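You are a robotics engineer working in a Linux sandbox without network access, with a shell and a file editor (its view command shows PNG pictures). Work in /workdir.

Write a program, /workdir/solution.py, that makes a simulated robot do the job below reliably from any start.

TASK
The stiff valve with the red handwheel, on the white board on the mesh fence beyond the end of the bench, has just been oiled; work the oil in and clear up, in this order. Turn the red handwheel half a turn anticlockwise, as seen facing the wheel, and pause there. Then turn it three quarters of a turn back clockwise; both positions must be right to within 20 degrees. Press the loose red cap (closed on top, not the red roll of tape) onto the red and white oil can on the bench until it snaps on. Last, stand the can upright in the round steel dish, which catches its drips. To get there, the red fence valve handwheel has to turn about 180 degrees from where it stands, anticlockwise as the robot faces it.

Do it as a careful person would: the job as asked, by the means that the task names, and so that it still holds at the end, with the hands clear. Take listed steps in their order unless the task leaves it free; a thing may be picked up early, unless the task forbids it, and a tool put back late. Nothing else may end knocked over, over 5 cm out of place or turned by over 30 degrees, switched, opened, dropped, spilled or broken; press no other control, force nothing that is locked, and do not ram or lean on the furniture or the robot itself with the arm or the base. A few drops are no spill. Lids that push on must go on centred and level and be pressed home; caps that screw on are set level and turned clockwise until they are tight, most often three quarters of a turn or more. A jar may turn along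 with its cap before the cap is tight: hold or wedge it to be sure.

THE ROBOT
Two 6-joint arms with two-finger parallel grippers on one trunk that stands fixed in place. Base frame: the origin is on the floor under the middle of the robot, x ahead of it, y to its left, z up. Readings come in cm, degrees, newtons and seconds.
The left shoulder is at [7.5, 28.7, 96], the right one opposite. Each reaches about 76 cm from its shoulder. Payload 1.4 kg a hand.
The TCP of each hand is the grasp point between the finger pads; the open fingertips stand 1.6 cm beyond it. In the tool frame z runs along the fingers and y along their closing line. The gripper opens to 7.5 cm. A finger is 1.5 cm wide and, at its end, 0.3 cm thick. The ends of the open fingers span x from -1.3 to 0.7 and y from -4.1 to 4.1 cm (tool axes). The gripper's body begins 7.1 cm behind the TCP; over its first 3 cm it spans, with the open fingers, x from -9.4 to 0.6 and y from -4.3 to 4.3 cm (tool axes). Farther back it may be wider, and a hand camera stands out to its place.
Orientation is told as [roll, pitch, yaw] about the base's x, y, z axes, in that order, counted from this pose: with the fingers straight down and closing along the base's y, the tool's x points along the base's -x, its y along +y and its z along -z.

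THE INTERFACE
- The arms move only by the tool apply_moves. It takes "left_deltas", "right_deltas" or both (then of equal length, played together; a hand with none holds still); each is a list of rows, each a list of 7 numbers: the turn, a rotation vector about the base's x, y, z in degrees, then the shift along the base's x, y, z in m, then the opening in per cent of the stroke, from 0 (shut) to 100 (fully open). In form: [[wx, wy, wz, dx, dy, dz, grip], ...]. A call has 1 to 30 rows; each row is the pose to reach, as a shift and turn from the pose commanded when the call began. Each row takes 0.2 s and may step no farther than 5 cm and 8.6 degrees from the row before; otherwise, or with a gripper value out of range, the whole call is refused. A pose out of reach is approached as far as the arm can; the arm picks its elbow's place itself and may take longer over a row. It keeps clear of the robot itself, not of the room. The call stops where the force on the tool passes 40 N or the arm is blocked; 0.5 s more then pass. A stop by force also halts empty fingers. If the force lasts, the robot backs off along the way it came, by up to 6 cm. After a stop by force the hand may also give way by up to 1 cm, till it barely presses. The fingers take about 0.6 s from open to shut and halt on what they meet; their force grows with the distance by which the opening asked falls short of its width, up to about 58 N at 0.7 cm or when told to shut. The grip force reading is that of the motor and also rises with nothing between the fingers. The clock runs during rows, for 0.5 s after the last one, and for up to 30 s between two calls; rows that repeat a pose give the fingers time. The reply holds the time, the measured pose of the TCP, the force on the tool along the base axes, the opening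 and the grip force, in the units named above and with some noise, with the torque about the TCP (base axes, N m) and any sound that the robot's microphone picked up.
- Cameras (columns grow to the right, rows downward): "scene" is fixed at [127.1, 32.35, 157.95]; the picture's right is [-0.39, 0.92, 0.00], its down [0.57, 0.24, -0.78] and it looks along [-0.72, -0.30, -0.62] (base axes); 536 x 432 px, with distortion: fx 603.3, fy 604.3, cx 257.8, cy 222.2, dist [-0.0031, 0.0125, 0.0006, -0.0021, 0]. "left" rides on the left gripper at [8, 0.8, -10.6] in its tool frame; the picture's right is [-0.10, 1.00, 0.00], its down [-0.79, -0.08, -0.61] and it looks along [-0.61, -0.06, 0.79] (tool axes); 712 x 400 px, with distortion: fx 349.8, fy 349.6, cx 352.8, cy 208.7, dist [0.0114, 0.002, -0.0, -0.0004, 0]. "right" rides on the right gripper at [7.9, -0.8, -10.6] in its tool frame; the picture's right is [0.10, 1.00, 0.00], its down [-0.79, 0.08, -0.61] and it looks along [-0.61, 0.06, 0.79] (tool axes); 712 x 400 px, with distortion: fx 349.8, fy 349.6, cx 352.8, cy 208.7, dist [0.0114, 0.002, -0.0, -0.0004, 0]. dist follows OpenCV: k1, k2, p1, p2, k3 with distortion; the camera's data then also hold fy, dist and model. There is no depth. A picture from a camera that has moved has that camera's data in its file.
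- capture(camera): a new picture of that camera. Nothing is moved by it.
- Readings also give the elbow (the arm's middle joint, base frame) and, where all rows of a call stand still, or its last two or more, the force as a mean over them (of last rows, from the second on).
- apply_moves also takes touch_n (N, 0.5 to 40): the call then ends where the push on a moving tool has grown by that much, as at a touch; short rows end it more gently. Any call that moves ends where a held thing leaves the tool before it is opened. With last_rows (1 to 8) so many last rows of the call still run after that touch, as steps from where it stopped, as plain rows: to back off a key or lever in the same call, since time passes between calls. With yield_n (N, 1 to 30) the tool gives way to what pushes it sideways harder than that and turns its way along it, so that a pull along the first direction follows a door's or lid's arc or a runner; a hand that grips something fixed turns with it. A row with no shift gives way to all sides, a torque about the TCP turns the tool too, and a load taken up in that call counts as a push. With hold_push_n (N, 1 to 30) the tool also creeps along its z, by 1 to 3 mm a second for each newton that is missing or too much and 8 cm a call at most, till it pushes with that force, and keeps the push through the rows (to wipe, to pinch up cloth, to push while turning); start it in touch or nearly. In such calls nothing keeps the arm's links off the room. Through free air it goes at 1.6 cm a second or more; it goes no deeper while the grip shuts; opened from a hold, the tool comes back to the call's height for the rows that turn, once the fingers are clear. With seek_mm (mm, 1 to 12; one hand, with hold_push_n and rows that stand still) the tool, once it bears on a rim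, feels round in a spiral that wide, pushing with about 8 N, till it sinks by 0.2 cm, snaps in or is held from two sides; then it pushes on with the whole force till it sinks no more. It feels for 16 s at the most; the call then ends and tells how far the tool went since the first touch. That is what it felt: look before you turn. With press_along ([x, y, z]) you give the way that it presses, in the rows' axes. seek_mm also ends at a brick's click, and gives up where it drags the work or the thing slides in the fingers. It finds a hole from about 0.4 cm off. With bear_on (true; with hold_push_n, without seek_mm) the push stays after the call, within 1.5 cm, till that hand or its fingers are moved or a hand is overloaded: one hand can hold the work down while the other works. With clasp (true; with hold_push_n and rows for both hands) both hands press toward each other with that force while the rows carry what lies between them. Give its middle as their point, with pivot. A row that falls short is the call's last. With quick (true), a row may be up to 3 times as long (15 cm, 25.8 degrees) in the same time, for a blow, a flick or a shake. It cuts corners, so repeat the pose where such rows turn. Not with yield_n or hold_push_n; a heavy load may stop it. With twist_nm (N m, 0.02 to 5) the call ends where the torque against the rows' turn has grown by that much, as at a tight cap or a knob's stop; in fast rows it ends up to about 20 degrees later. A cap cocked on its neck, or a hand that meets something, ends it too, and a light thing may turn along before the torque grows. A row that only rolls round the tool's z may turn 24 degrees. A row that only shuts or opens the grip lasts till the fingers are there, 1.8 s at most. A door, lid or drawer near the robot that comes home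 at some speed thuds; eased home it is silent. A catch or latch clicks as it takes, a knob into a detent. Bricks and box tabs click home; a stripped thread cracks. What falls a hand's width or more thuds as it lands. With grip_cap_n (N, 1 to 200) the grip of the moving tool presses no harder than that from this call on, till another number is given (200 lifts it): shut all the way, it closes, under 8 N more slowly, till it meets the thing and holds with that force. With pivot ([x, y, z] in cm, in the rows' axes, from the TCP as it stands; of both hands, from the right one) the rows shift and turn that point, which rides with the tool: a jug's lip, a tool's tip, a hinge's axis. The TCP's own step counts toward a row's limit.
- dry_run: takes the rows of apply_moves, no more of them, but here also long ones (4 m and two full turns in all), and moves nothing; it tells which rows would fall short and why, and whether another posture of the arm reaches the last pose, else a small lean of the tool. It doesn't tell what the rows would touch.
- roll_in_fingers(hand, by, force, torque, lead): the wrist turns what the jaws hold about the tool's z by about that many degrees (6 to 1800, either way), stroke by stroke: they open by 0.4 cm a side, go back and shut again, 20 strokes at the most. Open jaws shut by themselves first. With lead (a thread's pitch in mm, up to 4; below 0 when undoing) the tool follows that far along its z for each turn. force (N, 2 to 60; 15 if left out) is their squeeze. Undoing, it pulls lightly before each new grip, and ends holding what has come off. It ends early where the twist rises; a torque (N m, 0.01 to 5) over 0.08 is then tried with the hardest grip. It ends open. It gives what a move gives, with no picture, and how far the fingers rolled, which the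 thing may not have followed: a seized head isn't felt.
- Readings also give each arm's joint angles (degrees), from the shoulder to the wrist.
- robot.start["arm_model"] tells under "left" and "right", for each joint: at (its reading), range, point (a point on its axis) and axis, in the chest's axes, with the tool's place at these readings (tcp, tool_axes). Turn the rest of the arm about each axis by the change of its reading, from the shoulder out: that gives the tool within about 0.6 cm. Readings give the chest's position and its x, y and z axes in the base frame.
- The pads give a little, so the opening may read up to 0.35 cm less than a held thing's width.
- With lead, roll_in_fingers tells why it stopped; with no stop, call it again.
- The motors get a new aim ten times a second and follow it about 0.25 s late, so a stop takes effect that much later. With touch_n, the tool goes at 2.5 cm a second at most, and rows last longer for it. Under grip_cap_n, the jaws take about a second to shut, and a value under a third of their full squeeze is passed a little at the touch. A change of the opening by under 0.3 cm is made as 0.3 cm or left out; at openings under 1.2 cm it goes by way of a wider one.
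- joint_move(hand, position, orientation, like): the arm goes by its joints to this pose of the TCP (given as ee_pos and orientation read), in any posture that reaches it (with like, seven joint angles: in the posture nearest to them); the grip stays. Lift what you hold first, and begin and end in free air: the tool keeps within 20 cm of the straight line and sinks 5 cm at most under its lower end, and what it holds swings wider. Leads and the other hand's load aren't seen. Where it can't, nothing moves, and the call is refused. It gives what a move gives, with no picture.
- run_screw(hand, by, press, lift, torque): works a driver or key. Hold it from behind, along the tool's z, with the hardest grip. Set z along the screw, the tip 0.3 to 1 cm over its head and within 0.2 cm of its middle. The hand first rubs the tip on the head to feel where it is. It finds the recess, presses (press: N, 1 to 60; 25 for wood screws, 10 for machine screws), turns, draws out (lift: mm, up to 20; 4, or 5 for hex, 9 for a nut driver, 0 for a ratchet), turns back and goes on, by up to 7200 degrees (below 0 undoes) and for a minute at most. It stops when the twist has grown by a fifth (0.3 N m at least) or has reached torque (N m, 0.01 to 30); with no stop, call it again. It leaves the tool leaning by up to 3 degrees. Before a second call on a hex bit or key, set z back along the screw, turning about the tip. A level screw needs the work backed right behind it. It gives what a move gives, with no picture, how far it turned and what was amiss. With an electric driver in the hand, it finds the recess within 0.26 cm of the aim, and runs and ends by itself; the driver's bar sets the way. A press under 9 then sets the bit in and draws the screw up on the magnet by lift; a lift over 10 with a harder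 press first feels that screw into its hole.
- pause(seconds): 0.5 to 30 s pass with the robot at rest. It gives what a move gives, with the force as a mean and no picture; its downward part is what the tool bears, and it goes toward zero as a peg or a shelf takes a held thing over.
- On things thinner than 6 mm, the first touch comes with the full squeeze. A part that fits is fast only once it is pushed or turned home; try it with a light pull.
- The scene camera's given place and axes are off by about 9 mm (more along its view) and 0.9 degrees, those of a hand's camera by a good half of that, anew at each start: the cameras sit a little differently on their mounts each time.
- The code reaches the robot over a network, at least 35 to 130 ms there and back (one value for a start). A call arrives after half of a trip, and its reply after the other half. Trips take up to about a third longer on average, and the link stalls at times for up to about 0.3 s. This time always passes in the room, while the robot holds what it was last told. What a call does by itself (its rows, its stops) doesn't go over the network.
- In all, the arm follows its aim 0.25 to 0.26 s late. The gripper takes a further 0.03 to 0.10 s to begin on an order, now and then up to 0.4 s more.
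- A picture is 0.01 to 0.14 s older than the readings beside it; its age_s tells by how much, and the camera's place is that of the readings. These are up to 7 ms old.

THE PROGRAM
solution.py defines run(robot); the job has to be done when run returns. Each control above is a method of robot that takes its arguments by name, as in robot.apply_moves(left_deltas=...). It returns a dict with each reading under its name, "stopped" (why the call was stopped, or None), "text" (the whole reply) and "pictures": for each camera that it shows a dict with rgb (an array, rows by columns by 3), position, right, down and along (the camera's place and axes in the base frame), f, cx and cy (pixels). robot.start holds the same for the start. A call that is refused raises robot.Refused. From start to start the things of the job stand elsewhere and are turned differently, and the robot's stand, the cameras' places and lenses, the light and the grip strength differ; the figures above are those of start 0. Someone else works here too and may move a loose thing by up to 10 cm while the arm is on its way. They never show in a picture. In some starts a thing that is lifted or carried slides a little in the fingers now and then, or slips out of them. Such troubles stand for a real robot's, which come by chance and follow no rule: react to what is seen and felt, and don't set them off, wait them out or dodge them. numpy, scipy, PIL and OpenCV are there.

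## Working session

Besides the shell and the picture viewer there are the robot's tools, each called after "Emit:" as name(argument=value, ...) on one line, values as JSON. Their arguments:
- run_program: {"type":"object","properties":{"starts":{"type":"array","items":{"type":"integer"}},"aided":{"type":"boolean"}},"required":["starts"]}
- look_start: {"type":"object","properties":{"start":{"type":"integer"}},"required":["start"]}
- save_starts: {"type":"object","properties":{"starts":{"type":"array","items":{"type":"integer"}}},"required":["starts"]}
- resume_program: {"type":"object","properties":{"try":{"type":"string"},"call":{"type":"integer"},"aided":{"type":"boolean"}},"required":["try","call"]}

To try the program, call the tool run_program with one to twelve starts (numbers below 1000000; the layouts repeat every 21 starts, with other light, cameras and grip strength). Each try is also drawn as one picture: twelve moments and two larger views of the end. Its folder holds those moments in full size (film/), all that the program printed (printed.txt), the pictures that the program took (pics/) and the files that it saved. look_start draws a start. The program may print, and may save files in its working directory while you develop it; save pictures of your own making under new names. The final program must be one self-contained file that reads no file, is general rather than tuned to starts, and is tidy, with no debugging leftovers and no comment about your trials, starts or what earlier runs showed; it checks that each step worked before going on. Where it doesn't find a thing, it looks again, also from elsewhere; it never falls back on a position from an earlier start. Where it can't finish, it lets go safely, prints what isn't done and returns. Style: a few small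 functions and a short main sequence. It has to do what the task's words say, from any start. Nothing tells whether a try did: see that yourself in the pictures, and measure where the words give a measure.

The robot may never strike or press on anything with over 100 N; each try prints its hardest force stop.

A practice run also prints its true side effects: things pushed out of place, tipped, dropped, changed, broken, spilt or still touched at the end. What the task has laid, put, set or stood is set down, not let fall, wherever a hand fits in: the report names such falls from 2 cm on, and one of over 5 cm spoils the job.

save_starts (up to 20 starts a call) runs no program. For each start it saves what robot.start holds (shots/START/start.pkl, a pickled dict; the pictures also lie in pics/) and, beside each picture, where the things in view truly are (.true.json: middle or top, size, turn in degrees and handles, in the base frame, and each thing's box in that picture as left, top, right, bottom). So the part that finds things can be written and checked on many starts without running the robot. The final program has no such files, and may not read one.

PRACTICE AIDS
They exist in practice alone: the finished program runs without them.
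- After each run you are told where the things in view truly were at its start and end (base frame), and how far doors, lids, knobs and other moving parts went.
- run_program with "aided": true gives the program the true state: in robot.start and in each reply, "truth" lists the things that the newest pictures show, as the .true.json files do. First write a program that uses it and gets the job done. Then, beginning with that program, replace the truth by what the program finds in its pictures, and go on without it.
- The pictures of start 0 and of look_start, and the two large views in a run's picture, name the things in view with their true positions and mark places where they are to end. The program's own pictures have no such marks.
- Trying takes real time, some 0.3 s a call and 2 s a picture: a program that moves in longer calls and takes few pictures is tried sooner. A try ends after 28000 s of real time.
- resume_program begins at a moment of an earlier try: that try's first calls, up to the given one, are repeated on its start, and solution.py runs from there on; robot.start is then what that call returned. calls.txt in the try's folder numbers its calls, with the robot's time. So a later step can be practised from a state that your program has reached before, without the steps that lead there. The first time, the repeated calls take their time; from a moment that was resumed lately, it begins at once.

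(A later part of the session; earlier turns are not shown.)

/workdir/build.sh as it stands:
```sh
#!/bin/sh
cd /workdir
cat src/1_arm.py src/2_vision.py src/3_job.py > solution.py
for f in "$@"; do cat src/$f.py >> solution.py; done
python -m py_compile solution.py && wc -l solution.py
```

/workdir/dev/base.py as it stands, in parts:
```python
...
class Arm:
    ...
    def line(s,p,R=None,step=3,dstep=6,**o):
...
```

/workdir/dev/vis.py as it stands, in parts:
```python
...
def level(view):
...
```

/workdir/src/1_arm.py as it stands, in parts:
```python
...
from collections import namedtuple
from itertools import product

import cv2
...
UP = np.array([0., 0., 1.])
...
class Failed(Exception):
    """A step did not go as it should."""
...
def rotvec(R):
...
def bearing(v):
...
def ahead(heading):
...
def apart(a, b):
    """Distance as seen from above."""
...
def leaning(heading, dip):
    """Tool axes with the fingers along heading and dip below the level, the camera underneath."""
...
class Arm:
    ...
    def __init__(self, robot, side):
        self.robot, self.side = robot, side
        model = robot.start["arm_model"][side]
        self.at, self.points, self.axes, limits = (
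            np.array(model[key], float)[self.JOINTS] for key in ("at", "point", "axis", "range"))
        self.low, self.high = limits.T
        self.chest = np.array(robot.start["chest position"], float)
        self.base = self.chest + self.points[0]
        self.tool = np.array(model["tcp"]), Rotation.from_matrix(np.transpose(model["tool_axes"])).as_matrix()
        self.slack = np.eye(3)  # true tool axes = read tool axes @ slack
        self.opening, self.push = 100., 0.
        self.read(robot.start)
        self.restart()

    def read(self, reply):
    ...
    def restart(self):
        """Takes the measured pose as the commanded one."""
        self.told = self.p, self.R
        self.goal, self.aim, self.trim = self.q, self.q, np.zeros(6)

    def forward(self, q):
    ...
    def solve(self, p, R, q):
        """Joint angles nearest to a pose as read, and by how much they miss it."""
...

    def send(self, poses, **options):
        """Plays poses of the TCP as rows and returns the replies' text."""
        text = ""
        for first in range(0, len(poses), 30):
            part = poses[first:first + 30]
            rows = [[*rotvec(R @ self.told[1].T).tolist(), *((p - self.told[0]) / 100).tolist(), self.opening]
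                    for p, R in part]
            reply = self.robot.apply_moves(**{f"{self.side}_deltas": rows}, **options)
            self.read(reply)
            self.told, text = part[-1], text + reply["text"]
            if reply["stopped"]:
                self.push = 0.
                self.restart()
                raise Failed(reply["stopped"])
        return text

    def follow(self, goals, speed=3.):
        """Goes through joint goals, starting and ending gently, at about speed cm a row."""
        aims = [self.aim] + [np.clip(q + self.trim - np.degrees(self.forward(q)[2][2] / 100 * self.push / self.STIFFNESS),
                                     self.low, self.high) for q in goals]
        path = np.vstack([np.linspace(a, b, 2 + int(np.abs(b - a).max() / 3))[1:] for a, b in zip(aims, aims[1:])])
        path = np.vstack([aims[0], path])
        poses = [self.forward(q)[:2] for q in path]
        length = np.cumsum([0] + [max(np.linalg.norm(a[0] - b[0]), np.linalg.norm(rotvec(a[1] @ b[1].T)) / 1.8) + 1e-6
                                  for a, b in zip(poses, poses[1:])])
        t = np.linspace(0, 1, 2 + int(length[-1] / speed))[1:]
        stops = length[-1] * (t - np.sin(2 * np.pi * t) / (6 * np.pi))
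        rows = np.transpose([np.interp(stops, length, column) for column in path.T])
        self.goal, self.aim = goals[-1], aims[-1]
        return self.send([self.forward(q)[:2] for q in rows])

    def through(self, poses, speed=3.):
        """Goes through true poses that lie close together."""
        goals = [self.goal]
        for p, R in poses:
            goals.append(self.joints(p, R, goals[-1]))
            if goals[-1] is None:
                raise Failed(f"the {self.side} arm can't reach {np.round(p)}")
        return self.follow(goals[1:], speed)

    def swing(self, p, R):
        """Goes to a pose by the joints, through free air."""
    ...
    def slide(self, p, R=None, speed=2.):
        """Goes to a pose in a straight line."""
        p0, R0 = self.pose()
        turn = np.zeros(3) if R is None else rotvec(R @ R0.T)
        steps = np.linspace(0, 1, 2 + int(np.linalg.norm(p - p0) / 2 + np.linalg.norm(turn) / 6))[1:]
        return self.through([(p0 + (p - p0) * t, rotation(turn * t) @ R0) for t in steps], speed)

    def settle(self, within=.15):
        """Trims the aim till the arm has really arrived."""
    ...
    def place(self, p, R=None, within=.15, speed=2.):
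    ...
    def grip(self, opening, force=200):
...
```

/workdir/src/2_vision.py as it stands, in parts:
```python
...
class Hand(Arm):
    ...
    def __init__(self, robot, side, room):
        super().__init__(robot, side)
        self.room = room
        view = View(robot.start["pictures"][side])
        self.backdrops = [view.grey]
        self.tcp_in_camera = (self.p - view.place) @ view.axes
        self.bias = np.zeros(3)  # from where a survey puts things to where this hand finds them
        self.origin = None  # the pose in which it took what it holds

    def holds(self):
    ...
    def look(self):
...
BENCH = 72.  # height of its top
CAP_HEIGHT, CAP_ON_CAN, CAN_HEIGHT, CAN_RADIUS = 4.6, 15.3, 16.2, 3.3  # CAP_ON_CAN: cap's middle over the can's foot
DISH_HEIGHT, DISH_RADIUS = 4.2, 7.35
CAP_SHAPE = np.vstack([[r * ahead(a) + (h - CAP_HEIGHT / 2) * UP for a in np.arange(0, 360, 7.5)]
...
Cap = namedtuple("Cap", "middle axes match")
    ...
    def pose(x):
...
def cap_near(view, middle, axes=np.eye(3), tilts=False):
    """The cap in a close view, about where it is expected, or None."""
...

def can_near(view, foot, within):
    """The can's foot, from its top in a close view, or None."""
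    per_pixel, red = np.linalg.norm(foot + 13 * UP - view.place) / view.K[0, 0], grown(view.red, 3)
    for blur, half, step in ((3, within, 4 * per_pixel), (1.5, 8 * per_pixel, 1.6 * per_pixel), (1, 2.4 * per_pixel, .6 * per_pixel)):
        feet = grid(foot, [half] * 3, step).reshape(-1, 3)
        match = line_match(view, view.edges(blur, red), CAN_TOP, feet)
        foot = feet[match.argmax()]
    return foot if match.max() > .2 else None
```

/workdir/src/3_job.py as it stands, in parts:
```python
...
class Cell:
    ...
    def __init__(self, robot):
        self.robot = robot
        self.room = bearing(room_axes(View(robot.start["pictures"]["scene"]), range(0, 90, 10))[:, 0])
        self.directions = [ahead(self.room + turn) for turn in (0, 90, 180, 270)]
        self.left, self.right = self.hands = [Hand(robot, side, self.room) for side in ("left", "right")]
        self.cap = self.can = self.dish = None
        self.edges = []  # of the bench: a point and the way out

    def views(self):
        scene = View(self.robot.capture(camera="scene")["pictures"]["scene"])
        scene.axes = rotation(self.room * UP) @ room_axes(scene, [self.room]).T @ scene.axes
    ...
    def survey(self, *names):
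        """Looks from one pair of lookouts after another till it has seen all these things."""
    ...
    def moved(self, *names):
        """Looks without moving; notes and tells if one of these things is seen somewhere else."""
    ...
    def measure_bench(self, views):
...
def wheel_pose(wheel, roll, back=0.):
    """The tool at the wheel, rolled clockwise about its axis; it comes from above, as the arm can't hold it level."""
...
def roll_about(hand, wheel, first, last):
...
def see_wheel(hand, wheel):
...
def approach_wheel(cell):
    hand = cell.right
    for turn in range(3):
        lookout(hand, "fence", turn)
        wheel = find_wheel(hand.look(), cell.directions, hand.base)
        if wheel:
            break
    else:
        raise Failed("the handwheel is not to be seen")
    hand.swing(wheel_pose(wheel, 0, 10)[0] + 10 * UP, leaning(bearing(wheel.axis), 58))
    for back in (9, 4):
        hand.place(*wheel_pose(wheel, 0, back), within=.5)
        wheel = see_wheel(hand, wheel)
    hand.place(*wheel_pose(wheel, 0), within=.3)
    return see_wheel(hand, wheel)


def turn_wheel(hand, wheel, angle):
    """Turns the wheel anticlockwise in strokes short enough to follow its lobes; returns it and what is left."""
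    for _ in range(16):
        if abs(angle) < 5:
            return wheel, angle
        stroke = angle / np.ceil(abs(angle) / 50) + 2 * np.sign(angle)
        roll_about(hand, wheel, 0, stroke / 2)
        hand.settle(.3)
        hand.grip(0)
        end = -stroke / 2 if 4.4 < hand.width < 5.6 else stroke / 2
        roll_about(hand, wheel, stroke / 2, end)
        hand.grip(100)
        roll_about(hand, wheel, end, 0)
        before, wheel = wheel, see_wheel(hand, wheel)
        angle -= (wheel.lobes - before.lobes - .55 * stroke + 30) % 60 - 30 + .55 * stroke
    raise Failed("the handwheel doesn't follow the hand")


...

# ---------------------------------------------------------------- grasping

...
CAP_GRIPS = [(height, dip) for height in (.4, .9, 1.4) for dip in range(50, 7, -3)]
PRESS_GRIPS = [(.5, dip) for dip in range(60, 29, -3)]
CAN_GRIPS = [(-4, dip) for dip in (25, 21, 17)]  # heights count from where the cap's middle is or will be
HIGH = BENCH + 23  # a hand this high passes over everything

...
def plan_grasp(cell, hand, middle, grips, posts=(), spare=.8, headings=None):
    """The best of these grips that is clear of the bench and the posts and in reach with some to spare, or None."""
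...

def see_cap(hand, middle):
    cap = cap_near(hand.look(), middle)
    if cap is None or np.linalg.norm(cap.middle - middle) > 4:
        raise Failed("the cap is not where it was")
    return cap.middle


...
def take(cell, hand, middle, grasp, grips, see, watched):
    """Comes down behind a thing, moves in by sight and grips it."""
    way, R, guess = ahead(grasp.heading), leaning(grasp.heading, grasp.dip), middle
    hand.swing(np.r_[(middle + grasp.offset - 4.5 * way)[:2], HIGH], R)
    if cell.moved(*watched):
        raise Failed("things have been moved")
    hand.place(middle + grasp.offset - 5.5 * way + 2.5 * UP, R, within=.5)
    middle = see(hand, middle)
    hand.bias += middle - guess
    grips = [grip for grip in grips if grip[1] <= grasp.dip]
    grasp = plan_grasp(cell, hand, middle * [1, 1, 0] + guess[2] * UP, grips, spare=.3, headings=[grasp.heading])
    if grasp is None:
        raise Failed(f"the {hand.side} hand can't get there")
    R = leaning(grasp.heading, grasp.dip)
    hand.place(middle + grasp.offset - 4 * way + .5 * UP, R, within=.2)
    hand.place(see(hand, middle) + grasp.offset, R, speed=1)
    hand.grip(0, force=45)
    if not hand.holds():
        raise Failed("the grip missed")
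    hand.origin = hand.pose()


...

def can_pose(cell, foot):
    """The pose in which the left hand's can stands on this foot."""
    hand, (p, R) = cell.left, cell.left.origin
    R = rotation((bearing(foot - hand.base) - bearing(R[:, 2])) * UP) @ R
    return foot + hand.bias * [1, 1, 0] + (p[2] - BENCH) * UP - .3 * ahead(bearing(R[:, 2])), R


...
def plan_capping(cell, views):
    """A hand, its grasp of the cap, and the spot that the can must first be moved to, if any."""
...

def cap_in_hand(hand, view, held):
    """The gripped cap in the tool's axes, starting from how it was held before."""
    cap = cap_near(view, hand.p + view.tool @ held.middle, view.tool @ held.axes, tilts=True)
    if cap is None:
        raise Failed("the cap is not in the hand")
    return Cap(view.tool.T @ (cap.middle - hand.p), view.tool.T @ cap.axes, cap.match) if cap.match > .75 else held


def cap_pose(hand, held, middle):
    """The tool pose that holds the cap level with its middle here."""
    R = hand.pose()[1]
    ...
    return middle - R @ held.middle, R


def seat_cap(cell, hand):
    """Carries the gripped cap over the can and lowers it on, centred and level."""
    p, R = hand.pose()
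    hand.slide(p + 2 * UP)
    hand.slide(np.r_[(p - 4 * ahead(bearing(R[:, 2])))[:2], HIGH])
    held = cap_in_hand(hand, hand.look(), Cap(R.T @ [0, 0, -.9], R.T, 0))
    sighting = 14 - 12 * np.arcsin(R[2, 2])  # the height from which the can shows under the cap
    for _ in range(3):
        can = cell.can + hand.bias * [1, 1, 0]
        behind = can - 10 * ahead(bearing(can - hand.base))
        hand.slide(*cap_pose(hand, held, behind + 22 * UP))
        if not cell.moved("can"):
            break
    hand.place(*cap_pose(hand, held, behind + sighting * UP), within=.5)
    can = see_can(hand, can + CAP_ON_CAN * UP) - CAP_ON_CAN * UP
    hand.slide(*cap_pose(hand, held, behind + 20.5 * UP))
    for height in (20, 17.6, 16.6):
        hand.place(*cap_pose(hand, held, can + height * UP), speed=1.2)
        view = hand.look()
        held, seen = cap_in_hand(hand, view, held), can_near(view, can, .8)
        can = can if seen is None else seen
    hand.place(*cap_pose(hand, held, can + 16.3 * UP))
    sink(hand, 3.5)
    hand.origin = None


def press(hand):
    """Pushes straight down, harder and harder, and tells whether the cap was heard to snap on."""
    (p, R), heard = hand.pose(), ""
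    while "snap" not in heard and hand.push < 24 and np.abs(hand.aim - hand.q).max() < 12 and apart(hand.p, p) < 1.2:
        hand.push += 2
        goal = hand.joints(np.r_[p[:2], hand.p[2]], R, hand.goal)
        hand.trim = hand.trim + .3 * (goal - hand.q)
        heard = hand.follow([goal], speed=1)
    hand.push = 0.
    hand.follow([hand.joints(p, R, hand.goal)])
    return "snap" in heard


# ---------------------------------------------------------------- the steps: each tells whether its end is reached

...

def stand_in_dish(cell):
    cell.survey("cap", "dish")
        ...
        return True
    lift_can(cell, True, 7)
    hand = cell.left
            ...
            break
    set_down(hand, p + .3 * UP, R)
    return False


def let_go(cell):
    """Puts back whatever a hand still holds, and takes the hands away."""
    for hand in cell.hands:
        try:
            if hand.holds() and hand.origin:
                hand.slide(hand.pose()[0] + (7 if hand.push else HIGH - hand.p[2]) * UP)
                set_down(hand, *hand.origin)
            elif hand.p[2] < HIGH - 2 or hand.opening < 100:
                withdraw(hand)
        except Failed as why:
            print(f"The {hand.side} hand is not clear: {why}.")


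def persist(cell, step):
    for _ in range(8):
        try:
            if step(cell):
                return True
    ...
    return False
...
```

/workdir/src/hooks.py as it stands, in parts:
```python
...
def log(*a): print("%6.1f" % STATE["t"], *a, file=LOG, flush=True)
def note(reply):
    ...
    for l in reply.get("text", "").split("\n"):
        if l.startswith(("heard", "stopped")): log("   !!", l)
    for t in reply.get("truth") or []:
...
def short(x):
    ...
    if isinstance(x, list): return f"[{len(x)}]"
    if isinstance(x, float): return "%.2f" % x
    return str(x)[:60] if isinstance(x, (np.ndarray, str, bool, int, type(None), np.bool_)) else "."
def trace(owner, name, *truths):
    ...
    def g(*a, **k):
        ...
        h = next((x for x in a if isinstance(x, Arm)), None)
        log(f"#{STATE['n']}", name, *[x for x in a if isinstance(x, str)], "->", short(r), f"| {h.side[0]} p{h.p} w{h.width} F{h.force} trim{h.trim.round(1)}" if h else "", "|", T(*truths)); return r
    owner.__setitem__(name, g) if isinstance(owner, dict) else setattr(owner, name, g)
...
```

```bash
cd /workdir; python - <<'E'
s=open('src/1_arm.py').read()
old=s[s.index("    def send(self"):s.index("    def follow(self")]
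new='''    def send(self, poses, **options):
        """Plays poses of the TCP as rows."""
        for first in range(0, len(poses), 30):
            part = poses[first:first + 30]
            rows = [[*rotvec(R @ self.told[1].T).tolist(), *((p - self.told[0]) / 100).tolist(), self.opening]
                    for p, R in part]
            try:
                reply = self.robot.apply_moves(**{f"{self.side}_deltas": rows}, **options)
            except self.robot.Refused as why:
                raise Failed(why)
            self.read(reply)
            self.told = part[-1]
            self.heard += "".join(line for line in reply["text"].splitlines() if line.startswith("heard"))
            if reply["stopped"]:
                self.restart()
                raise Failed(reply["stopped"])

'''
s=s.replace(old,new)
s=s.replace("        self.opening, self.push = 100., 0.\n","        self.opening, self.heard = 100., \"\"\n")
s=s.replace("        self.goal, self.aim, self.trim = self.q, self.q, np.zeros(6)\n","        self.goal, self.aim, self.trim, self.push = self.q, self.q, np.zeros(6), 0.\n")
s=s.replace("        return self.send([self.forward","        self.send([self.forward").replace("        return self.follow(goals[1:]","        self.follow(goals[1:]").replace("        return self.through([(p0","        self.through([(p0")
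open('src/1_arm.py','w').write(s)

s=open('src/2_vision.py').read()
s=s.replace("        self.origin = None  # the pose in which it took what it holds\n","        self.low_down = False  # among the things on the bench\n        self.origin = None  # the pose in which it took what it carries\n")
s=s.replace('''def can_near(view, foot, within):''','''def can_near(view, foot, within, least):''').replace("return foot if match.max() > .2 else None","return foot if match.max() > least else None")
open('src/2_vision.py','w').write(s)

s=open('src/3_job.py').read()
s=s.replace('''        self.edges = []  # of the bench: a point and the way out
''','''        self.edges = []  # of the bench: a point and the way out
        self.marks = [180, 180 - 270]  # the wheel's angles still to be reached, anticlockwise from where it stood
        self.turned, self.lobes, self.stroke = 0., None, 0.
''')
a=s.index("def turn_wheel(");b=s.index("# ---------------------------------------------------------------- grasping")
s=s[:a]+'''def stroke_wheel(hand, wheel, stroke):
    roll_about(hand, wheel, 0, stroke / 2)
    hand.settle(.3)
    hand.grip(0)
    end = -stroke / 2 if 4.4 < hand.width < 5.6 else stroke / 2
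    roll_about(hand, wheel, stroke / 2, end)
    hand.grip(100)
    roll_about(hand, wheel, end, 0)


def turn_wheel(cell, wheel, mark):
    """Turns the wheel to this angle in strokes short enough to follow its lobes."""
    for _ in range(16):
        wheel = see_wheel(cell.right, wheel)
        if cell.lobes is not None:
            cell.turned += (wheel.lobes - cell.lobes - .55 * cell.stroke + 30) % 60 - 30 + .55 * cell.stroke
        cell.lobes, cell.stroke, left = wheel.lobes, 0., mark - cell.turned
        if abs(left) < 5:
            return wheel
        cell.stroke = left / np.ceil(abs(left) / 50) + 2 * np.sign(left)
        stroke_wheel(cell.right, wheel, cell.stroke)
    raise Failed("the handwheel doesn't follow the hand")


def work_valve(cell):
    hand, wheel = cell.right, approach_wheel(cell)
    try:
        while cell.marks:
            wheel = turn_wheel(cell, wheel, cell.marks[0])
            hand.read(cell.robot.pause(seconds=3))
            cell.marks.pop(0)
    finally:
        hand.grip(100)
        hand.slide(*wheel_pose(wheel, 0, 9))
        hand.slide(wheel_pose(wheel, 0, 10)[0] + 12 * UP, leaning(bearing(wheel.axis), 58))
    return True


'''+s[b:]
s=s.replace('''    hand.place(*wheel_pose(wheel, 0), within=.3)
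    return see_wheel(hand, wheel)
''','''    hand.place(*wheel_pose(wheel, 0), within=.3)
    return wheel
''')
s=s.replace('''CAN_GRIPS = [(-4, dip) for dip in (25, 21, 17)]  # heights count from where the cap's middle is or will be
''','''CAPPED_GRIPS = [(-4, dip) for dip in (25, 21, 17)]  # heights count from where the cap's middle is or will be
UNCAPPED_GRIPS = [(-4, dip) for dip in range(47, 28, -3)]
''')
a=s.index("def see_cap(");b=s.index("def can_pose(")
s=s[:a]+'''def see_cap(hand, middle, way, R):
    """The cap's middle, as the hand finds it from close behind."""
    hand.place(middle - 5.8 * way + 3 * UP, R, within=.3)
    cap = cap_near(hand.look(), middle)
    if cap is None or np.linalg.norm(cap.middle - middle) > 4:
        raise Failed("the cap is not where it was")
    hand.bias += (cap.middle - middle) * [1, 1, 0]
    return cap.middle


def see_can(hand, middle, way, R):
    """Where the cap's middle belongs on the uncapped can, as the hand finds it from behind and above."""
    hand.place(middle - 8 * way + 4 * UP, R, within=.3)
    foot = can_near(hand.look(), middle - CAP_ON_CAN * UP, 2.2, .28)
    if foot is None:
        raise Failed("the can is not where it was")
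    return foot + CAP_ON_CAN * UP


def take(cell, hand, middle, grasp, grips, see, watched):
    """Comes down behind a thing, moves in by sight and grips it."""
    if grasp is None:
        raise Failed(f"the {hand.side} hand can't get there")
    way, R, height = ahead(grasp.heading), leaning(grasp.heading, grasp.dip), middle[2]
    hand.swing(np.r_[(middle - 5 * way)[:2], HIGH], R)
    if cell.moved(*watched):
        raise Failed("things have been moved")
    hand.low_down = True
    middle = see(hand, middle, way, R)
    grips = [grip for grip in grips if grip[1] <= grasp.dip]
    grasp = plan_grasp(cell, hand, np.r_[middle[:2], height], grips, spare=.3, headings=[grasp.heading])
    if grasp is None:
        raise Failed(f"the {hand.side} hand can't get there")
    R = leaning(grasp.heading, grasp.dip)
    hand.place(middle + grasp.offset - 4 * way + .5 * UP, R, within=.2)
    hand.place(middle + grasp.offset, R, speed=1)
    hand.grip(0, force=45)
    if not hand.holds():
        raise Failed("the grip missed")
    hand.origin = hand.pose()


def sink(hand, most):
    """Lowers the hand step by step till what it holds bears on something."""
    p, lag = hand.pose()[0], hand.p[2] - hand.pose()[0][2]
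    for depth in np.arange(.4, most, .4):
        hand.slide(p - depth * UP)
        if hand.p[2] - p[2] + depth - lag > .65:
            hand.origin = None
            return hand.slide(np.r_[p[:2], hand.p[2] - .3])
    raise Failed("nothing is felt underneath")


def set_down(hand, p, R):
    """Moves what the hand holds over p, lowers it till it stands and lets go."""
    hand.slide(np.r_[p[:2], hand.pose()[0][2]], R)
    hand.place(p + 1.5 * UP, within=.3, speed=1)
    sink(hand, 4.5)
    withdraw(hand)


def withdraw(hand):
    """Opens the hand, draws it back and raises it over everything on the bench."""
    if hand.push:
        hand.push, hand.trim = 0., np.zeros(6)
        hand.follow([hand.q])
    hand.grip(100)
    p, R = hand.pose()
    p = p - 6 * R[:, 2]
    hand.slide(p, speed=1.5)
    hand.slide(p + max(HIGH - p[2], 0) * UP)
    hand.low_down, hand.origin = False, None


# ---------------------------------------------------------------- the can

def lift_can(cell, grips, see, height):
    hand, middle = cell.left, cell.can + CAP_ON_CAN * UP + cell.left.bias
    grasp = plan_grasp(cell, hand, middle, grips, [(cell.dish, DISH_RADIUS, DISH_HEIGHT)])
    take(cell, hand, middle, grasp, grips, see, ["can"])
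    p = hand.pose()[0]
    hand.push = -2.5
    hand.place(p + 1.5 * UP, within=.4, speed=1)
    hand.place(p + height * UP, within=.4, speed=1.5)


'''+s[b:]
s=s.replace("hand.bias * [1, 1, 0]","hand.bias")
a=s.index("def cap_in_hand(");b=s.index("def cap_pose(")
s=s[:a]+'''def cap_in_hand(hand, view, held, tilts):
    """The gripped cap in the tool's axes, starting from how it was held before."""
    if not hand.holds():
        raise Failed("the cap has slipped out")
    cap = cap_near(view, hand.p + view.tool @ held.middle, view.tool @ held.axes, tilts)
    if cap is None or cap.match < .75:
        return held
    return Cap(view.tool.T @ (cap.middle - hand.p), view.tool.T @ cap.axes, cap.match)


'''+s[b:]
a=s.index("def seat_cap(");b=s.index("def stand_in_dish(")
s=s[:a]+'''def seat_cap(cell, hand):
    """Carries the gripped cap over the can and lowers it on, centred and level."""
    p, R = hand.pose()
    hand.slide(p + 2 * UP)
    hand.slide(np.r_[(p - 4 * ahead(bearing(R[:, 2])))[:2], HIGH])
    held = cap_in_hand(hand, hand.look(), Cap(R.T @ [0, 0, -.9], R.T, 0), tilts=True)
    sighting = 14 - 12 * np.arcsin(R[2, 2])  # the height from which the can shows under the cap
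    for _ in range(3):
        can = cell.can + hand.bias
        behind = can - 10 * ahead(bearing(can - hand.base))
        hand.slide(*cap_pose(hand, held, behind + 22 * UP))
        if not cell.moved("can"):
            break
    hand.place(*cap_pose(hand, held, behind + sighting * UP), within=.5)
    can = can_near(hand.look(), can, 2.2, .28)
    if can is None:
        raise Failed("the can is not where it was")
    hand.slide(*cap_pose(hand, held, behind + 21 * UP))
    hand.place(*cap_pose(hand, held, can + 21 * UP), within=.4)
    held = cap_in_hand(hand, hand.look(), held, tilts=True)
    for height in (17.8, 16.8):
        hand.place(*cap_pose(hand, held, can + height * UP), speed=1.2)
        view = hand.look()
        held, seen = cap_in_hand(hand, view, held, tilts=False), can_near(view, can, .8, .2)
        can = can if seen is None else seen
    hand.place(*cap_pose(hand, held, can + 16.5 * UP))
    sink(hand, 3.5)


def press(hand):
    """Pushes straight down, harder and harder, till the cap is heard to snap on."""
    p, R = hand.pose()
    while "snap" not in hand.heard and hand.push < 24 and apart(hand.p, p) < 1.2:
        hand.push += 2
        goal = hand.solve(np.r_[p[:2], hand.p[2]], R @ hand.slack.T, hand.goal)[0]
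        hand.trim = hand.trim + .3 * (goal - hand.q)
        hand.follow([goal], speed=1)
    hand.push = 0.
    hand.place(p, R, within=.4)


# ---------------------------------------------------------------- the steps: each tells whether its end is reached

def cap_can(cell):
    if any("snap" in hand.heard for hand in cell.hands):
        return True
    views, hand = cell.survey("cap", "can", "dish"), cell.left
    if cell.cap[2] > BENCH + 10:
        cap = cell.cap + hand.bias
        take(cell, hand, cap, plan_grasp(cell, hand, cap, PRESS_GRIPS), PRESS_GRIPS, see_cap, ["can"])
        hand.origin = None
    else:
        cell.measure_bench(views)
        hand, grasp, spot = plan_capping(cell, views)
        if spot is not None:
            lift_can(cell, UNCAPPED_GRIPS, see_can, 2)
            set_down(cell.left, *can_pose(cell, spot))
            return False
        take(cell, hand, cell.cap + hand.bias, grasp, CAP_GRIPS, see_cap, ["cap", "can"])
        seat_cap(cell, hand)
    if hand.pose()[1][2, 2] < -.55:
        press(hand)
    withdraw(hand)
    return "snap" in hand.heard


'''+s[b:]
s=s.replace("lift_can(cell, True, 7)","lift_can(cell, CAPPED_GRIPS, see_cap, 7)")
a=s.index("def let_go(");b=s.index("def persist(")
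s=s[:a]+'''def let_go(cell):
    """Puts back whatever a hand still carries, and takes the hands away."""
    for hand in cell.hands:
        try:
            if hand.holds() and hand.origin:
                p, R = hand.origin
                hand.slide(np.r_[hand.pose()[0][:2], HIGH - 2])
                hand.slide(np.r_[(p - 4 * ahead(bearing(R[:, 2])))[:2], HIGH - 2], R)
                hand.slide(p + 3 * UP)
                set_down(hand, p, R)
            elif hand.low_down:
                withdraw(hand)
        except Failed as why:
            print(f"The {hand.side} hand is not clear: {why}.")


'''+s[b:]
open('src/3_job.py','w').write(s)
s=open('src/hooks.py').read()
s=s.replace('''    if isinstance(x, float)''','''    if isinstance(x, np.ndarray) and x.size > 9: return "."
    if isinstance(x, float)''')
open('src/hooks.py','w').write(s)
E
./build.sh novalve hooks; grep -n "bias" src/*.py
```

```text
1086 solution.py
src/2_vision.py:127:        self.bias = np.zeros(3)  # from where a survey puts things to where this hand finds them
src/3_job.py:199:    hand.bias += (cap.middle - middle) * [1, 1, 0]
src/3_job.py:270:    hand, middle = cell.left, cell.can + CAP_ON_CAN * UP + cell.left.bias
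src/3_job.py:283:    return foot + hand.bias + (p[2] - BENCH) * UP - .3 * ahead(bearing(R[:, 2])), R
src/3_job.py:306:        cap, grips = cell.cap + hand.bias, [grip for grip in CAP_GRIPS if grip[1] >= flattest]
src/3_job.py:311:            can, way = can + hand.bias, bearing(can - hand.base)
src/3_job.py:347:        can = cell.can + hand.bias
src/3_job.py:387:        cap = cell.cap + hand.bias
src/3_job.py:397:        take(cell, hand, cell.cap + hand.bias, grasp, CAP_GRIPS, see_cap, ["cap", "can"])
```

Emit:
run_program(starts=[1,5,0,4], aided=true)

```text
start 1: the program ran to its end; ended at 105 s after 101 calls; force stops 0; side effects: none; picture: runs/017_start1/film.png
truly, at the start (base frame, cm): red fence valve handwheel middle [44.5, -27.8, 68.4], turned to 360.0 degrees (shut 0.0, open 1440.0); penetrating oil can middle [64.4, 31.3, 80.1], turned -114.0 degrees; steel parts dish middle [45.7, 33.7, 74.1], turned -46.0 degrees; red tie tab middle [56.1, -29.5, 76.9], turned to -0.0 degrees (shut 0.0, open 25.0)
truly, at the end (base frame, cm): red fence valve handwheel middle [44.5, -27.8, 68.4], turned to 360.0 degrees (shut 0.0, open 1440.0); penetrating oil can middle [46.5, 34.6, 81.5], turned -109.0 degrees; steel parts dish middle [45.7, 33.7, 74.1], turned -46.0 degrees; lid middle [46.5, 34.6, 88.7], turned 156.0 degrees; red tie tab middle [56.1, -29.5, 76.9], turned to -0.0 degrees (shut 0.0, open 25.0)
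truly, parts that move: red fence valve handwheel turns from 0 (shut) to 1440 (open) degrees: 360 at the start, 360 to 360 on the way, 360 at the end; red tie tab turns from 0 (shut) to 25 (open) degrees: -0 at the start, -0 to -0 on the way, -0 at the end; yellow cable tie tail turns from 0 (shut) to 30 (open) degrees: -0 at the start, -0 to -0 on the way, -0 at the end; green bench valve handwheel turns from 0 (shut) to 1440 (open) degrees: 0 at the start, 0 to 0 on the way, 0 at the end; fittings drawer slides from 0 (shut) to 340 (open) mm: 0 at the start, 0 to 0 on the way, 0 at the end
Starting over: stopped in row 2 (left hand): the arm was blocked; the commanded pose is now the measured one.
All done.

start 5: the program ran to its end; ended at 113 s after 111 calls; force stops 0; side effects: none; picture: runs/017_start5/film.png
truly, at the start (base frame, cm): red fence valve handwheel middle [44.5, -27.8, 68.4], turned to 360.0 degrees (shut 0.0, open 1440.0); penetrating oil can middle [62.3, 26.4, 80.1], turned -33.0 degrees; steel parts dish middle [51.9, 43.6, 74.1], turned -104.0 degrees; red tie tab middle [56.1, -29.5, 76.9], turned to -0.0 degrees (shut 0.0, open 25.0)
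truly, at the end (base frame, cm): red fence valve handwheel middle [44.5, -27.8, 68.4], turned to 360.0 degrees (shut 0.0, open 1440.0); penetrating oil can middle [52.6, 43.3, 81.5], turned -14.0 degrees; steel parts dish middle [51.9, 43.6, 74.1], turned -104.0 degrees; lid middle [52.6, 43.3, 88.7], turned 166.0 degrees; red tie tab middle [56.1, -29.5, 76.9], turned to -0.0 degrees (shut 0.0, open 25.0)
truly, parts that move: red fence valve handwheel turns from 0 (shut) to 1440 (open) degrees: 360 at the start, 360 to 360 on the way, 360 at the end; red tie tab turns from 0 (shut) to 25 (open) degrees: -0 at the start, -0 to -0 on the way, -0 at the end; yellow cable tie tail turns from 0 (shut) to 30 (open) degrees: -0 at the start, -0 to -0 on the way, -0 at the end; green bench valve handwheel turns from 0 (shut) to 1440 (open) degrees: 0 at the start, 0 to 0 on the way, 0 at the end; fittings drawer slides from 0 (shut) to 340 (open) mm: 0 at the start, 0 to 0 on the way, 0 at the end
All done.

start 0: the program ran to its end; ended at 106 s after 106 calls; force stops 0; side effects: none; picture: runs/017_start0/film.png
truly, at the start (base frame, cm): red fence valve handwheel middle [44.5, -41.9, 68.4], turned to 360.0 degrees (shut 0.0, open 1440.0); penetrating oil can middle [57.3, 8.3, 80.1], turned 115.0 degrees; steel parts dish middle [47.7, 17.3, 74.1], turned 135.0 degrees; red tie tab middle [56.1, -43.7, 76.9], turned to -0.0 degrees (shut 0.0, open 25.0)
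truly, at the end (base frame, cm): red fence valve handwheel middle [44.5, -41.9, 68.4], turned to 360.0 degrees (shut 0.0, open 1440.0); penetrating oil can middle [48.3, 16.9, 81.5], turned 120.0 degrees; steel parts dish middle [47.7, 17.3, 74.1], turned 135.0 degrees; lid middle [48.3, 16.9, 88.7], turned 152.0 degrees
truly, parts that move: red fence valve handwheel turns from 0 (shut) to 1440 (open) degrees: 360 at the start, 360 to 360 on the way, 360 at the end; red tie tab turns from 0 (shut) to 25 (open) degrees: -0 at the start, -0 to -0 on the way, -0 at the end; green bench valve handwheel turns from 0 (shut) to 1440 (open) degrees: 0 at the start, 0 to 0 on the way, 0 at the end
Starting over: stopped in row 3 (right hand): the arm was blocked; the commanded pose is now the measured one.
All done.

start 4: the program ran to its end; ended at 187 s after 184 calls; force stops 0; side effects: none; picture: runs/017_start4/film.png
truly, at the start (base frame, cm): red fence valve handwheel middle [44.5, -34.8, 68.4], turned to 360.0 degrees (shut 0.0, open 1440.0); penetrating oil can middle [65.1, 11.2, 80.1], turned 135.0 degrees; steel parts dish middle [53.1, 36.3, 74.1], turned -22.0 degrees; red tie tab middle [56.1, -36.6, 76.9], turned to -0.0 degrees (shut 0.0, open 25.0)
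truly, at the end (base frame, cm): red fence valve handwheel middle [44.5, -34.8, 68.4], turned to 360.0 degrees (shut 0.0, open 1440.0); penetrating oil can middle [53.9, 36.3, 81.5], turned 162.0 degrees; steel parts dish middle [53.1, 36.3, 74.1], turned -22.0 degrees; lid middle [53.9, 36.3, 88.7], turned 163.0 degrees; red tie tab middle [56.1, -36.6, 76.9], turned to -0.0 degrees (shut 0.0, open 25.0)
truly, parts that move: red fence valve handwheel turns from 0 (shut) to 1440 (open) degrees: 360 at the start, 360 to 360 on the way, 360 at the end; red tie tab turns from 0 (shut) to 25 (open) degrees: -0 at the start, -0 to -0 on the way, -0 at the end; yellow cable tie tail turns from 0 (shut) to 30 (open) degrees: -0 at the start, -0 to -0 on the way, -0 at the end; green bench valve handwheel turns from 0 (shut) to 1440 (open) degrees: 0 at the start, 0 to 0 on the way, 0 at the end; fittings drawer slides from 0 (shut) to 340 (open) mm: 0 at the start, 0 to 0 on the way, 0 at the end
Starting over: stopped in row 2 (left hand): the arm was blocked; the commanded pose is now the measured one.
All done.
```

```bash
cd /workdir; for s in 1 0 4; do echo == $s; grep -v "find\|bench\| take\| seat_cap\|set_down" runs/017_start$s/log.txt | sed 's/trim\[[^]]*\]//' | cut -c1-170; done
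```

```text
== 1
   7.9 #7 plan_capping -> (left, Grasp(h-16 dip47 z0.4), None)  | 
  18.1 #14 cap_near -> Cap([68.83 12.   75.19] tilt[0. 0.] m0.94)  | cap=[70.0, 12.0, 74.3]
  26.3 #21 grip -> None | l p[68.58 12.03 75.53] w6.4 F[1.5 0.  1.1]  | cap=[70.1, 12.3, 74.3] can=[64.4, 31.3, 80.1]
  29.5 #24 cap_near -> Cap([64.63 13.65 92.3 ] tilt[ 1.9  -0.38] m0.96)  | cap=[66.0, 13.4, 91.1]
  35.3 #31 can_near -> [64.   31.66 72.2 ]  | can=[64.4, 31.3, 80.1]
  39.2 #35 cap_near -> Cap([63.97 31.69 93.6 ] tilt[0.28 0.37] m0.97)  | cap=[65.5, 31.4, 92.6]
  41.3 #38 cap_near -> Cap([64.05 31.67 90.06] tilt[-0.09  0.13] m0.94)  | cap=[65.5, 31.4, 89.1]
  41.3 #38 can_near -> [63.29 31.56 72.46]  | can=[64.4, 31.3, 80.1]
  45.6 #44 cap_near -> Cap([63.25 31.56 89.15] tilt[0.06 0.04] m0.98)  | cap=[64.7, 31.3, 88.0]
  45.6 #44 can_near -> [63.22 31.52 72.74]  | can=[64.4, 31.3, 80.1]
  50.8 #50 sink -> None | l p[63.12 31.03 88.71] w6.4 F[ 0.7 -0.2 -0.9]  | cap=[64.6, 31.3, 87.4] can=[64.5, 31.3, 80.1]
  58.5    !! heard: snap
  58.5    !! stopped in row 2 (left hand): the arm was blocked; the commanded pose is now the measured one
  58.5 #57 press RAISED Failed('stopped in row 2 (left hand): the arm was blocked; the commanded pose is now the measured one')
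  59.9 #58 grip -> None | l p[63.04 31.06 88.44] w7.49 F[-1.5  0.8 -0.3]  | cap=[64.7, 31.4, 87.3] can=[64.7, 31.4, 80.1]
  62.7 #60 withdraw -> None | l p[58.49 31.07 93.37] w7.49 F[-5.1 -0.2 -3.7]  | cap=[64.7, 31.4, 87.3] can=[64.7, 31.4, 80.1]
  72.4 #71 cap_near -> Cap([63.02 31.7  87.89] tilt[0. 0.] m0.84)  | cap=[64.7, 31.4, 87.3]
  78.6 #75 grip -> None | l p[62.75 31.62 83.86] w6.46 F[-2.5 -0.6  1.2]  | cap=[64.7, 31.7, 87.3] can=[64.7, 31.7, 80.1]
  84.8 #81 lift_can -> None  | can=[64.6, 31.9, 87.0]
  95.4 #92 sink -> None | l p[44.16 34.34 85.4 ] w6.46 F[-0.8 -0.9 -8.6]  | cap=[46.0, 34.3, 88.8] can=[46.2, 34.4, 81.6]
  98.2 #94 grip -> None | l p[44.12 34.28 85.26] w7.49 F[-1.  -0.1  0.1]  | cap=[46.5, 34.6, 88.7] can=[46.5, 34.6, 81.5]
 101.2 #96 withdraw -> None | l p[38.09 33.55 94.02] w7.49 F[ 0.2 -0.1 -2.6]  | cap=[46.5, 34.6, 88.7] can=[46.5, 34.6, 81.5]
== 0
   8.0 #7 plan_capping -> (right, Grasp(h24 dip35 z0.4), None)  | 
  18.4 #14 cap_near -> Cap([70.85 -2.14 74.08] tilt[0. 0.] m0.90)  | cap=[70.0, -2.1, 74.3]
  27.9 #22 grip -> None | r p[70.65 -2.24 74.63] w6.48 F[-1.8 -0.6 -0.8]  | cap=[70.0, -2.1, 74.3] can=[57.3, 8.3, 80.1]
  31.4 #25 cap_near -> Cap([66.83 -3.97 93.38] tilt[1.37 0.85] m0.94)  | cap=[66.3, -3.7, 93.5]
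  36.0 #31 can_near -> [58.28  9.04 71.09]  | can=[57.3, 8.3, 80.1]
  39.6 #35 cap_near -> Cap([58.42  8.9  92.34] tilt[-0.58 -0.12] m0.90)  | cap=[58.1, 8.8, 92.5]
  42.4 #39 cap_near -> Cap([58.23  9.01 88.96] tilt[-0.29  0.14] m0.78)  | cap=[57.9, 9.0, 89.2]
  42.4 #39 can_near -> [57.86  8.63 71.41]  | can=[57.3, 8.3, 80.1]
  47.4 #46 cap_near -> Cap([57.93  8.67 88.4 ] tilt[-0.01 -0.18] m0.84)  | cap=[57.4, 8.7, 88.5]
  47.4 #46 can_near -> [58.02  8.5  71.52]  | can=[57.3, 8.3, 80.1]
  52.1 #52 sink -> None | r p[58.17  8.58 88.64] w6.45 F[ 0.7  0.1 -1.6]  | cap=[57.5, 8.7, 88.3] can=[57.3, 8.3, 80.1]
  59.6    !! heard: snap
  59.6    !! stopped in row 3 (right hand): the arm was blocked; the commanded pose is now the measured one
  59.6 #58 press RAISED Failed('stopped in row 3 (right hand): the arm was blocked; the commanded pose is now the measured one')
  61.1 #59 grip -> None | r p[57.81  8.29 87.43] w7.47 F[-3.9 -2.6 -0.5]  | cap=[57.3, 8.3, 87.3] can=[57.3, 8.3, 80.1]
  63.7 #61 withdraw -> None | r p[53.56  5.12 93.37] w7.47 F[-0.1 -0.8 -2.8]  | cap=[57.3, 8.3, 87.3] can=[57.3, 8.3, 80.1]
  73.8 #73 cap_near -> Cap([58.24  8.45 86.05] tilt[0. 0.] m0.88)  | cap=[57.3, 8.3, 87.3]
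  82.3 #80 grip -> None | l p[57.99  8.59 82.  ] w6.51 F[-4.3  1.2  0.6]  | cap=[57.3, 8.4, 87.3] can=[57.3, 8.4, 80.1]
  87.5 #85 lift_can -> None  | can=[57.0, 8.5, 86.7]
  97.4 #97 sink -> None | l p[48.86 17.15 83.43] w6.51 F[ 1.9 -0.8 -5.9]  | cap=[48.1, 17.0, 88.7] can=[48.2, 16.9, 81.5]
  99.7 #99 grip -> None | l p[48.83 17.04 83.34] w7.5 F[-2.1  0.8  1.6]  | cap=[48.3, 16.9, 88.7] can=[48.3, 16.9, 81.5]
 102.9 #101 withdraw -> None | l p[43.42 18.58 94.16] w7.5 F[ 0.9 -0.3 -3.2]  | cap=[48.3, 16.9, 88.7] can=[48.3, 16.9, 81.5]
== 4
   7.7 #7 plan_capping -> (left, Grasp(h-10 dip35 z0.9), [65.4  20.76 72.  ])  | 
  19.2 #16 can_near -> [66.44 11.05 70.41]  | can=[65.1, 11.2, 80.1]
  28.3 #23 grip -> None | l p[66.16 11.13 81.57] w6.48 F[-5.4  2.4  0.5]  | cap=[70.0, 4.9, 74.3] can=[65.1, 11.2, 80.1]
  33.1 #28 lift_can -> None  | can=[64.9, 11.3, 81.9]
  44.0 #41 sink -> None | l p[65.28 20.82 81.54] w6.48 F[-3.3  0.2 -0.7]  | cap=[70.0, 4.9, 74.3] can=[64.3, 20.8, 80.1]
  46.3 #43 grip -> None | l p[65.23 20.78 81.52] w7.46 F[ 0.7 -1.  -0.6]  | cap=[70.0, 4.9, 74.3] can=[64.4, 20.8, 80.1]
  49.4 #45 withdraw -> None | l p[61.13 21.33 93.82] w7.46 F[ 1.6 -0.8 -1.5]  | cap=[70.0, 4.9, 74.3] can=[64.4, 20.8, 80.1]
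  53.0 #50 plan_capping -> (left, Grasp(h-21 dip35 z0.9), None)  | 
  63.6 #57 cap_near -> Cap([71.03  4.69 73.13] tilt[0. 0.] m0.96)  | cap=[70.0, 4.9, 74.3]
  72.5 #65 grip -> None | l p[70.74  4.82 74.16] w6.5 F[ 1.5 -1.4  0.3]  | cap=[70.1, 4.8, 74.5] can=[64.4, 20.8, 80.1]
  76.0 #68 cap_near -> Cap([68.05  5.84 92.75] tilt[ 1.21 -0.64] m0.91)  | cap=[67.0, 6.0, 93.6]
  82.5 #76 can_near -> [65.68 20.77 70.24]  | can=[64.4, 20.8, 80.1]
  86.0 #80 cap_near -> Cap([65.72 20.71 91.46] tilt[-0.46  0.03] m0.93)  | cap=[64.9, 20.8, 92.6]
  88.0 #83 cap_near -> Cap([65.69 20.78 88.14] tilt[-0.08  0.06] m0.81)  | cap=[64.9, 20.8, 89.3]
  88.0 #83 can_near -> [65.53 20.73 70.41]  | can=[64.4, 20.8, 80.1]
  90.5 #87 cap_near -> Cap([65.59 20.69 87.32] tilt[ 0.22 -0.23] m0.94)  | cap=[64.8, 20.8, 88.4]
  90.5 #87 can_near -> [65.29 20.66 70.54]  | can=[64.4, 20.8, 80.1]
  97.5 #96 sink -> None | l p[64.23 20.82 87.77] w6.5 F[ 0.1  0.1 -1.6]  | cap=[64.6, 20.8, 88.2] can=[64.4, 20.8, 80.1]
 104.5    !! stopped in row 2 (left hand): the arm was blocked; the commanded pose is now the measured one
 104.5 #102 press RAISED Failed('stopped in row 2 (left hand): the arm was blocked; the commanded pose is now the measured one')
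 105.9 #103 grip -> None | l p[63.99 20.95 86.9 ] w7.49 F[-1.3  0.   0. ]  | cap=[64.2, 20.9, 87.4] can=[64.1, 20.9, 80.1]
 108.6 #105 withdraw -> None | l p[58.79 21.75 93.34] w7.49 F[ 2.8 -0.6 -1.8]  | cap=[64.2, 20.9, 87.4] can=[64.1, 20.9, 80.1]
 120.6 #118 cap_near -> Cap([65.05 20.91 86.59] tilt[0. 0.] m0.96)  | cap=[64.2, 20.9, 87.4]
 130.2 #127 grip -> None | l p[64.74 20.96 87.11] w6.48 F[-5.9  1.6  0. ]  | cap=[64.2, 20.9, 87.4] can=[64.1, 20.9, 80.1]
 136.0    !! heard: snap
 137.5 #134 press -> None | l p[64.72 20.95 86.98] w6.48 F[-10.8   1.4   0.2]  | cap=[64.2, 20.9, 87.3] can=[64.2, 20.9, 80.1]
 139.1 #135 grip -> None | l p[64.79 20.97 86.85] w7.49 F[-1.8  0.9  0.1]  | cap=[64.2, 20.9, 87.3] can=[64.2, 20.9, 80.1]
 141.4 #137 withdraw -> None | l p[61.21 21.56 93.43] w7.49 F[-4.2  0.5 -3.5]  | cap=[64.2, 20.9, 87.3] can=[64.2, 20.9, 80.1]
 153.7 #151 cap_near -> Cap([65.4  20.78 85.92] tilt[0. 0.] m0.87)  | cap=[64.2, 20.9, 87.3]
 161.6 #157 grip -> None | l p[65.18 20.84 81.99] w6.48 F[-4.6  0.8  1.5]  | cap=[64.2, 20.8, 87.3] can=[64.2, 20.8, 80.1]
 167.6 #163 lift_can -> None  | can=[63.7, 20.9, 86.5]
 178.2 #175 sink -> None | l p[54.53 36.07 83.44] w6.48 F[-2.3 -0.2 -3.6]  | cap=[53.4, 36.3, 88.8] can=[53.6, 36.3, 81.6]
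 180.6 #177 grip -> None | l p[54.38 36.12 83.25] w7.49 F[ 1.8  1.2 -0.3]  | cap=[53.9, 36.3, 88.7] can=[53.9, 36.3, 81.5]
 183.8 #179 withdraw -> None | l p[48.19 35.33 93.67] w7.49 F[ 0.1  1.2 -2.7]  | cap=[53.9, 36.3, 88.7] can=[53.9, 36.3, 81.5]
```

View /workdir/runs/017_start4/film.png

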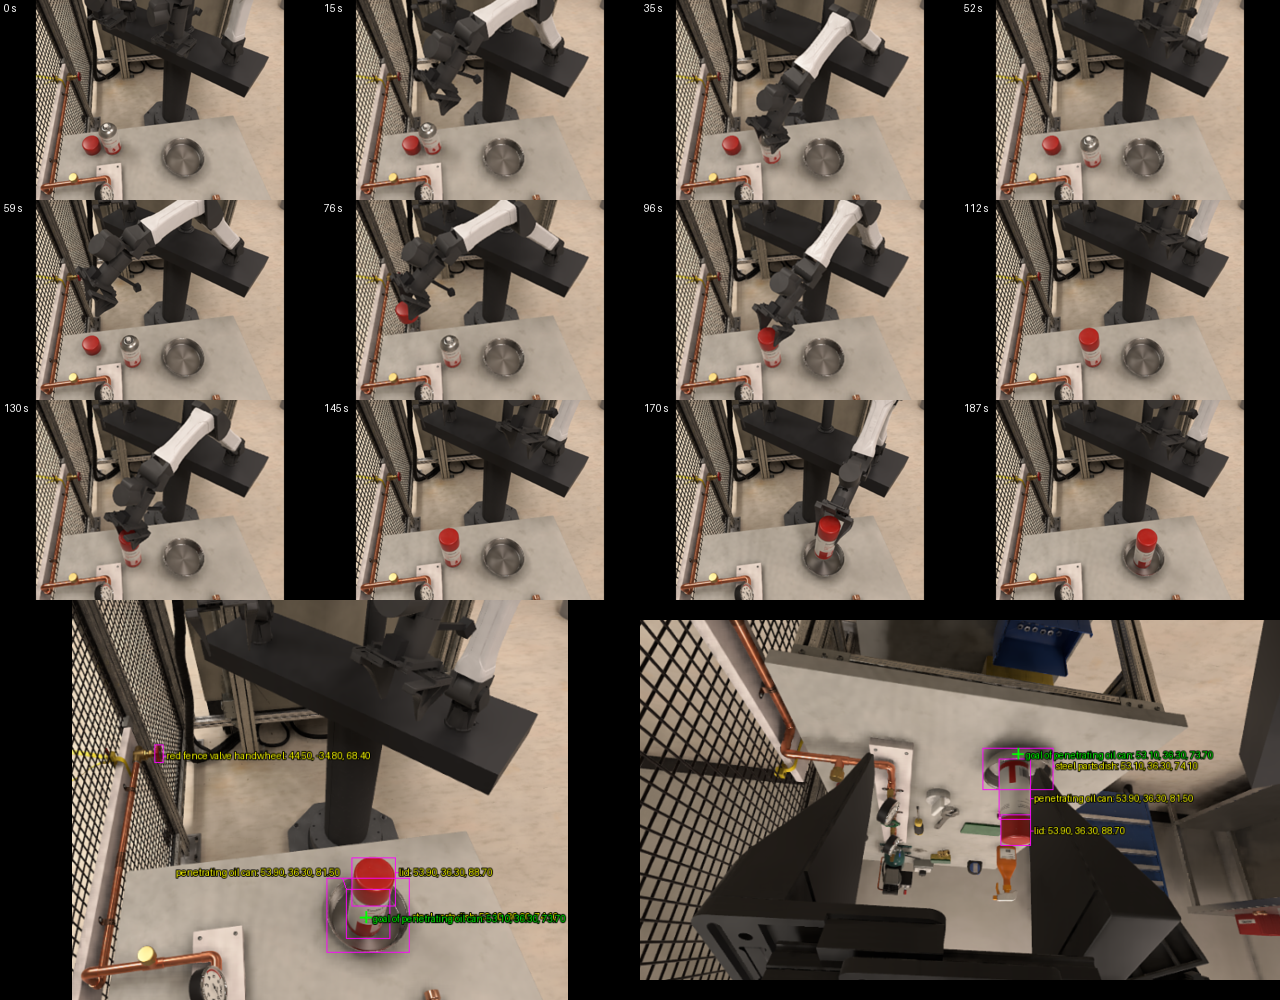

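```bash
cd /workdir; python - <<'E'
s=open('src/3_job.py').read()
a=s.index("def press(");b=s.index("# ---------------------------------------------------------------- the steps")
s=s[:a]+'''def press(hand):
    """Pushes straight down, harder and harder, till the cap is heard to snap on or the wrist can do no more."""
    p, R = hand.pose()
    with suppress(Failed):
        while "snap" not in hand.heard and hand.push < 24 and apart(hand.p, p) < 1.2:
            hand.push += 2
            goal = hand.solve(np.r_[p[:2], hand.p[2]], R @ hand.slack.T, hand.goal)[0]
            hand.trim = hand.trim + .3 * (goal - hand.q)
            hand.follow([goal], speed=1)


'''+s[b:]
s=s.replace('''    if hand.pose()[1][2, 2] < -.55:
        press(hand)
''','''    press(hand)
''')
s=s.replace("    set_down(hand, p + .3 * UP, R)\n","    set_down(hand, p + DISH_FLOOR * UP, R)\n")
open('src/3_job.py','w').write(s)
s=open('src/2_vision.py').read()
s=s.replace("DISH_HEIGHT, DISH_RADIUS = 4.2, 7.35","DISH_HEIGHT, DISH_FLOOR, DISH_RADIUS = 4.2, 1.4, 7.35")
open('src/2_vision.py','w').write(s)
s=open('src/1_arm.py').read()
s=s.replace("from itertools import product\n","from contextlib import suppress\nfrom itertools import product\n")
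open('src/1_arm.py','w').write(s)
s=open('src/hooks.py').read()
s=s.replace('''F{h.force} trim{h.trim.round(1)}"''','''F{h.force.round()} push{h.push:.0f}"''').replace('''(("heard", "stopped")): log("   !!", l)''','''(("heard", "stopped")): log("   !!", l[:90])''')
open('src/hooks.py','w').write(s)
E
cat > lg.sh <<'E'
#!/bin/sh
# usage: lg.sh run_folder [extra grep -v pattern]
grep -v "find \|bench_edge\| take ->\| seat_cap ->\|set_down ->\|see_wheel\|${2:-zzzz}" /workdir/runs/$1/log.txt | sed 's/tilt\[0. 0.\] //; s/  */ /g; s/-> None //' | cut -c1-170
E
chmod +x lg.sh; ./build.sh novalve hooks
```

```text
1085 solution.py
```

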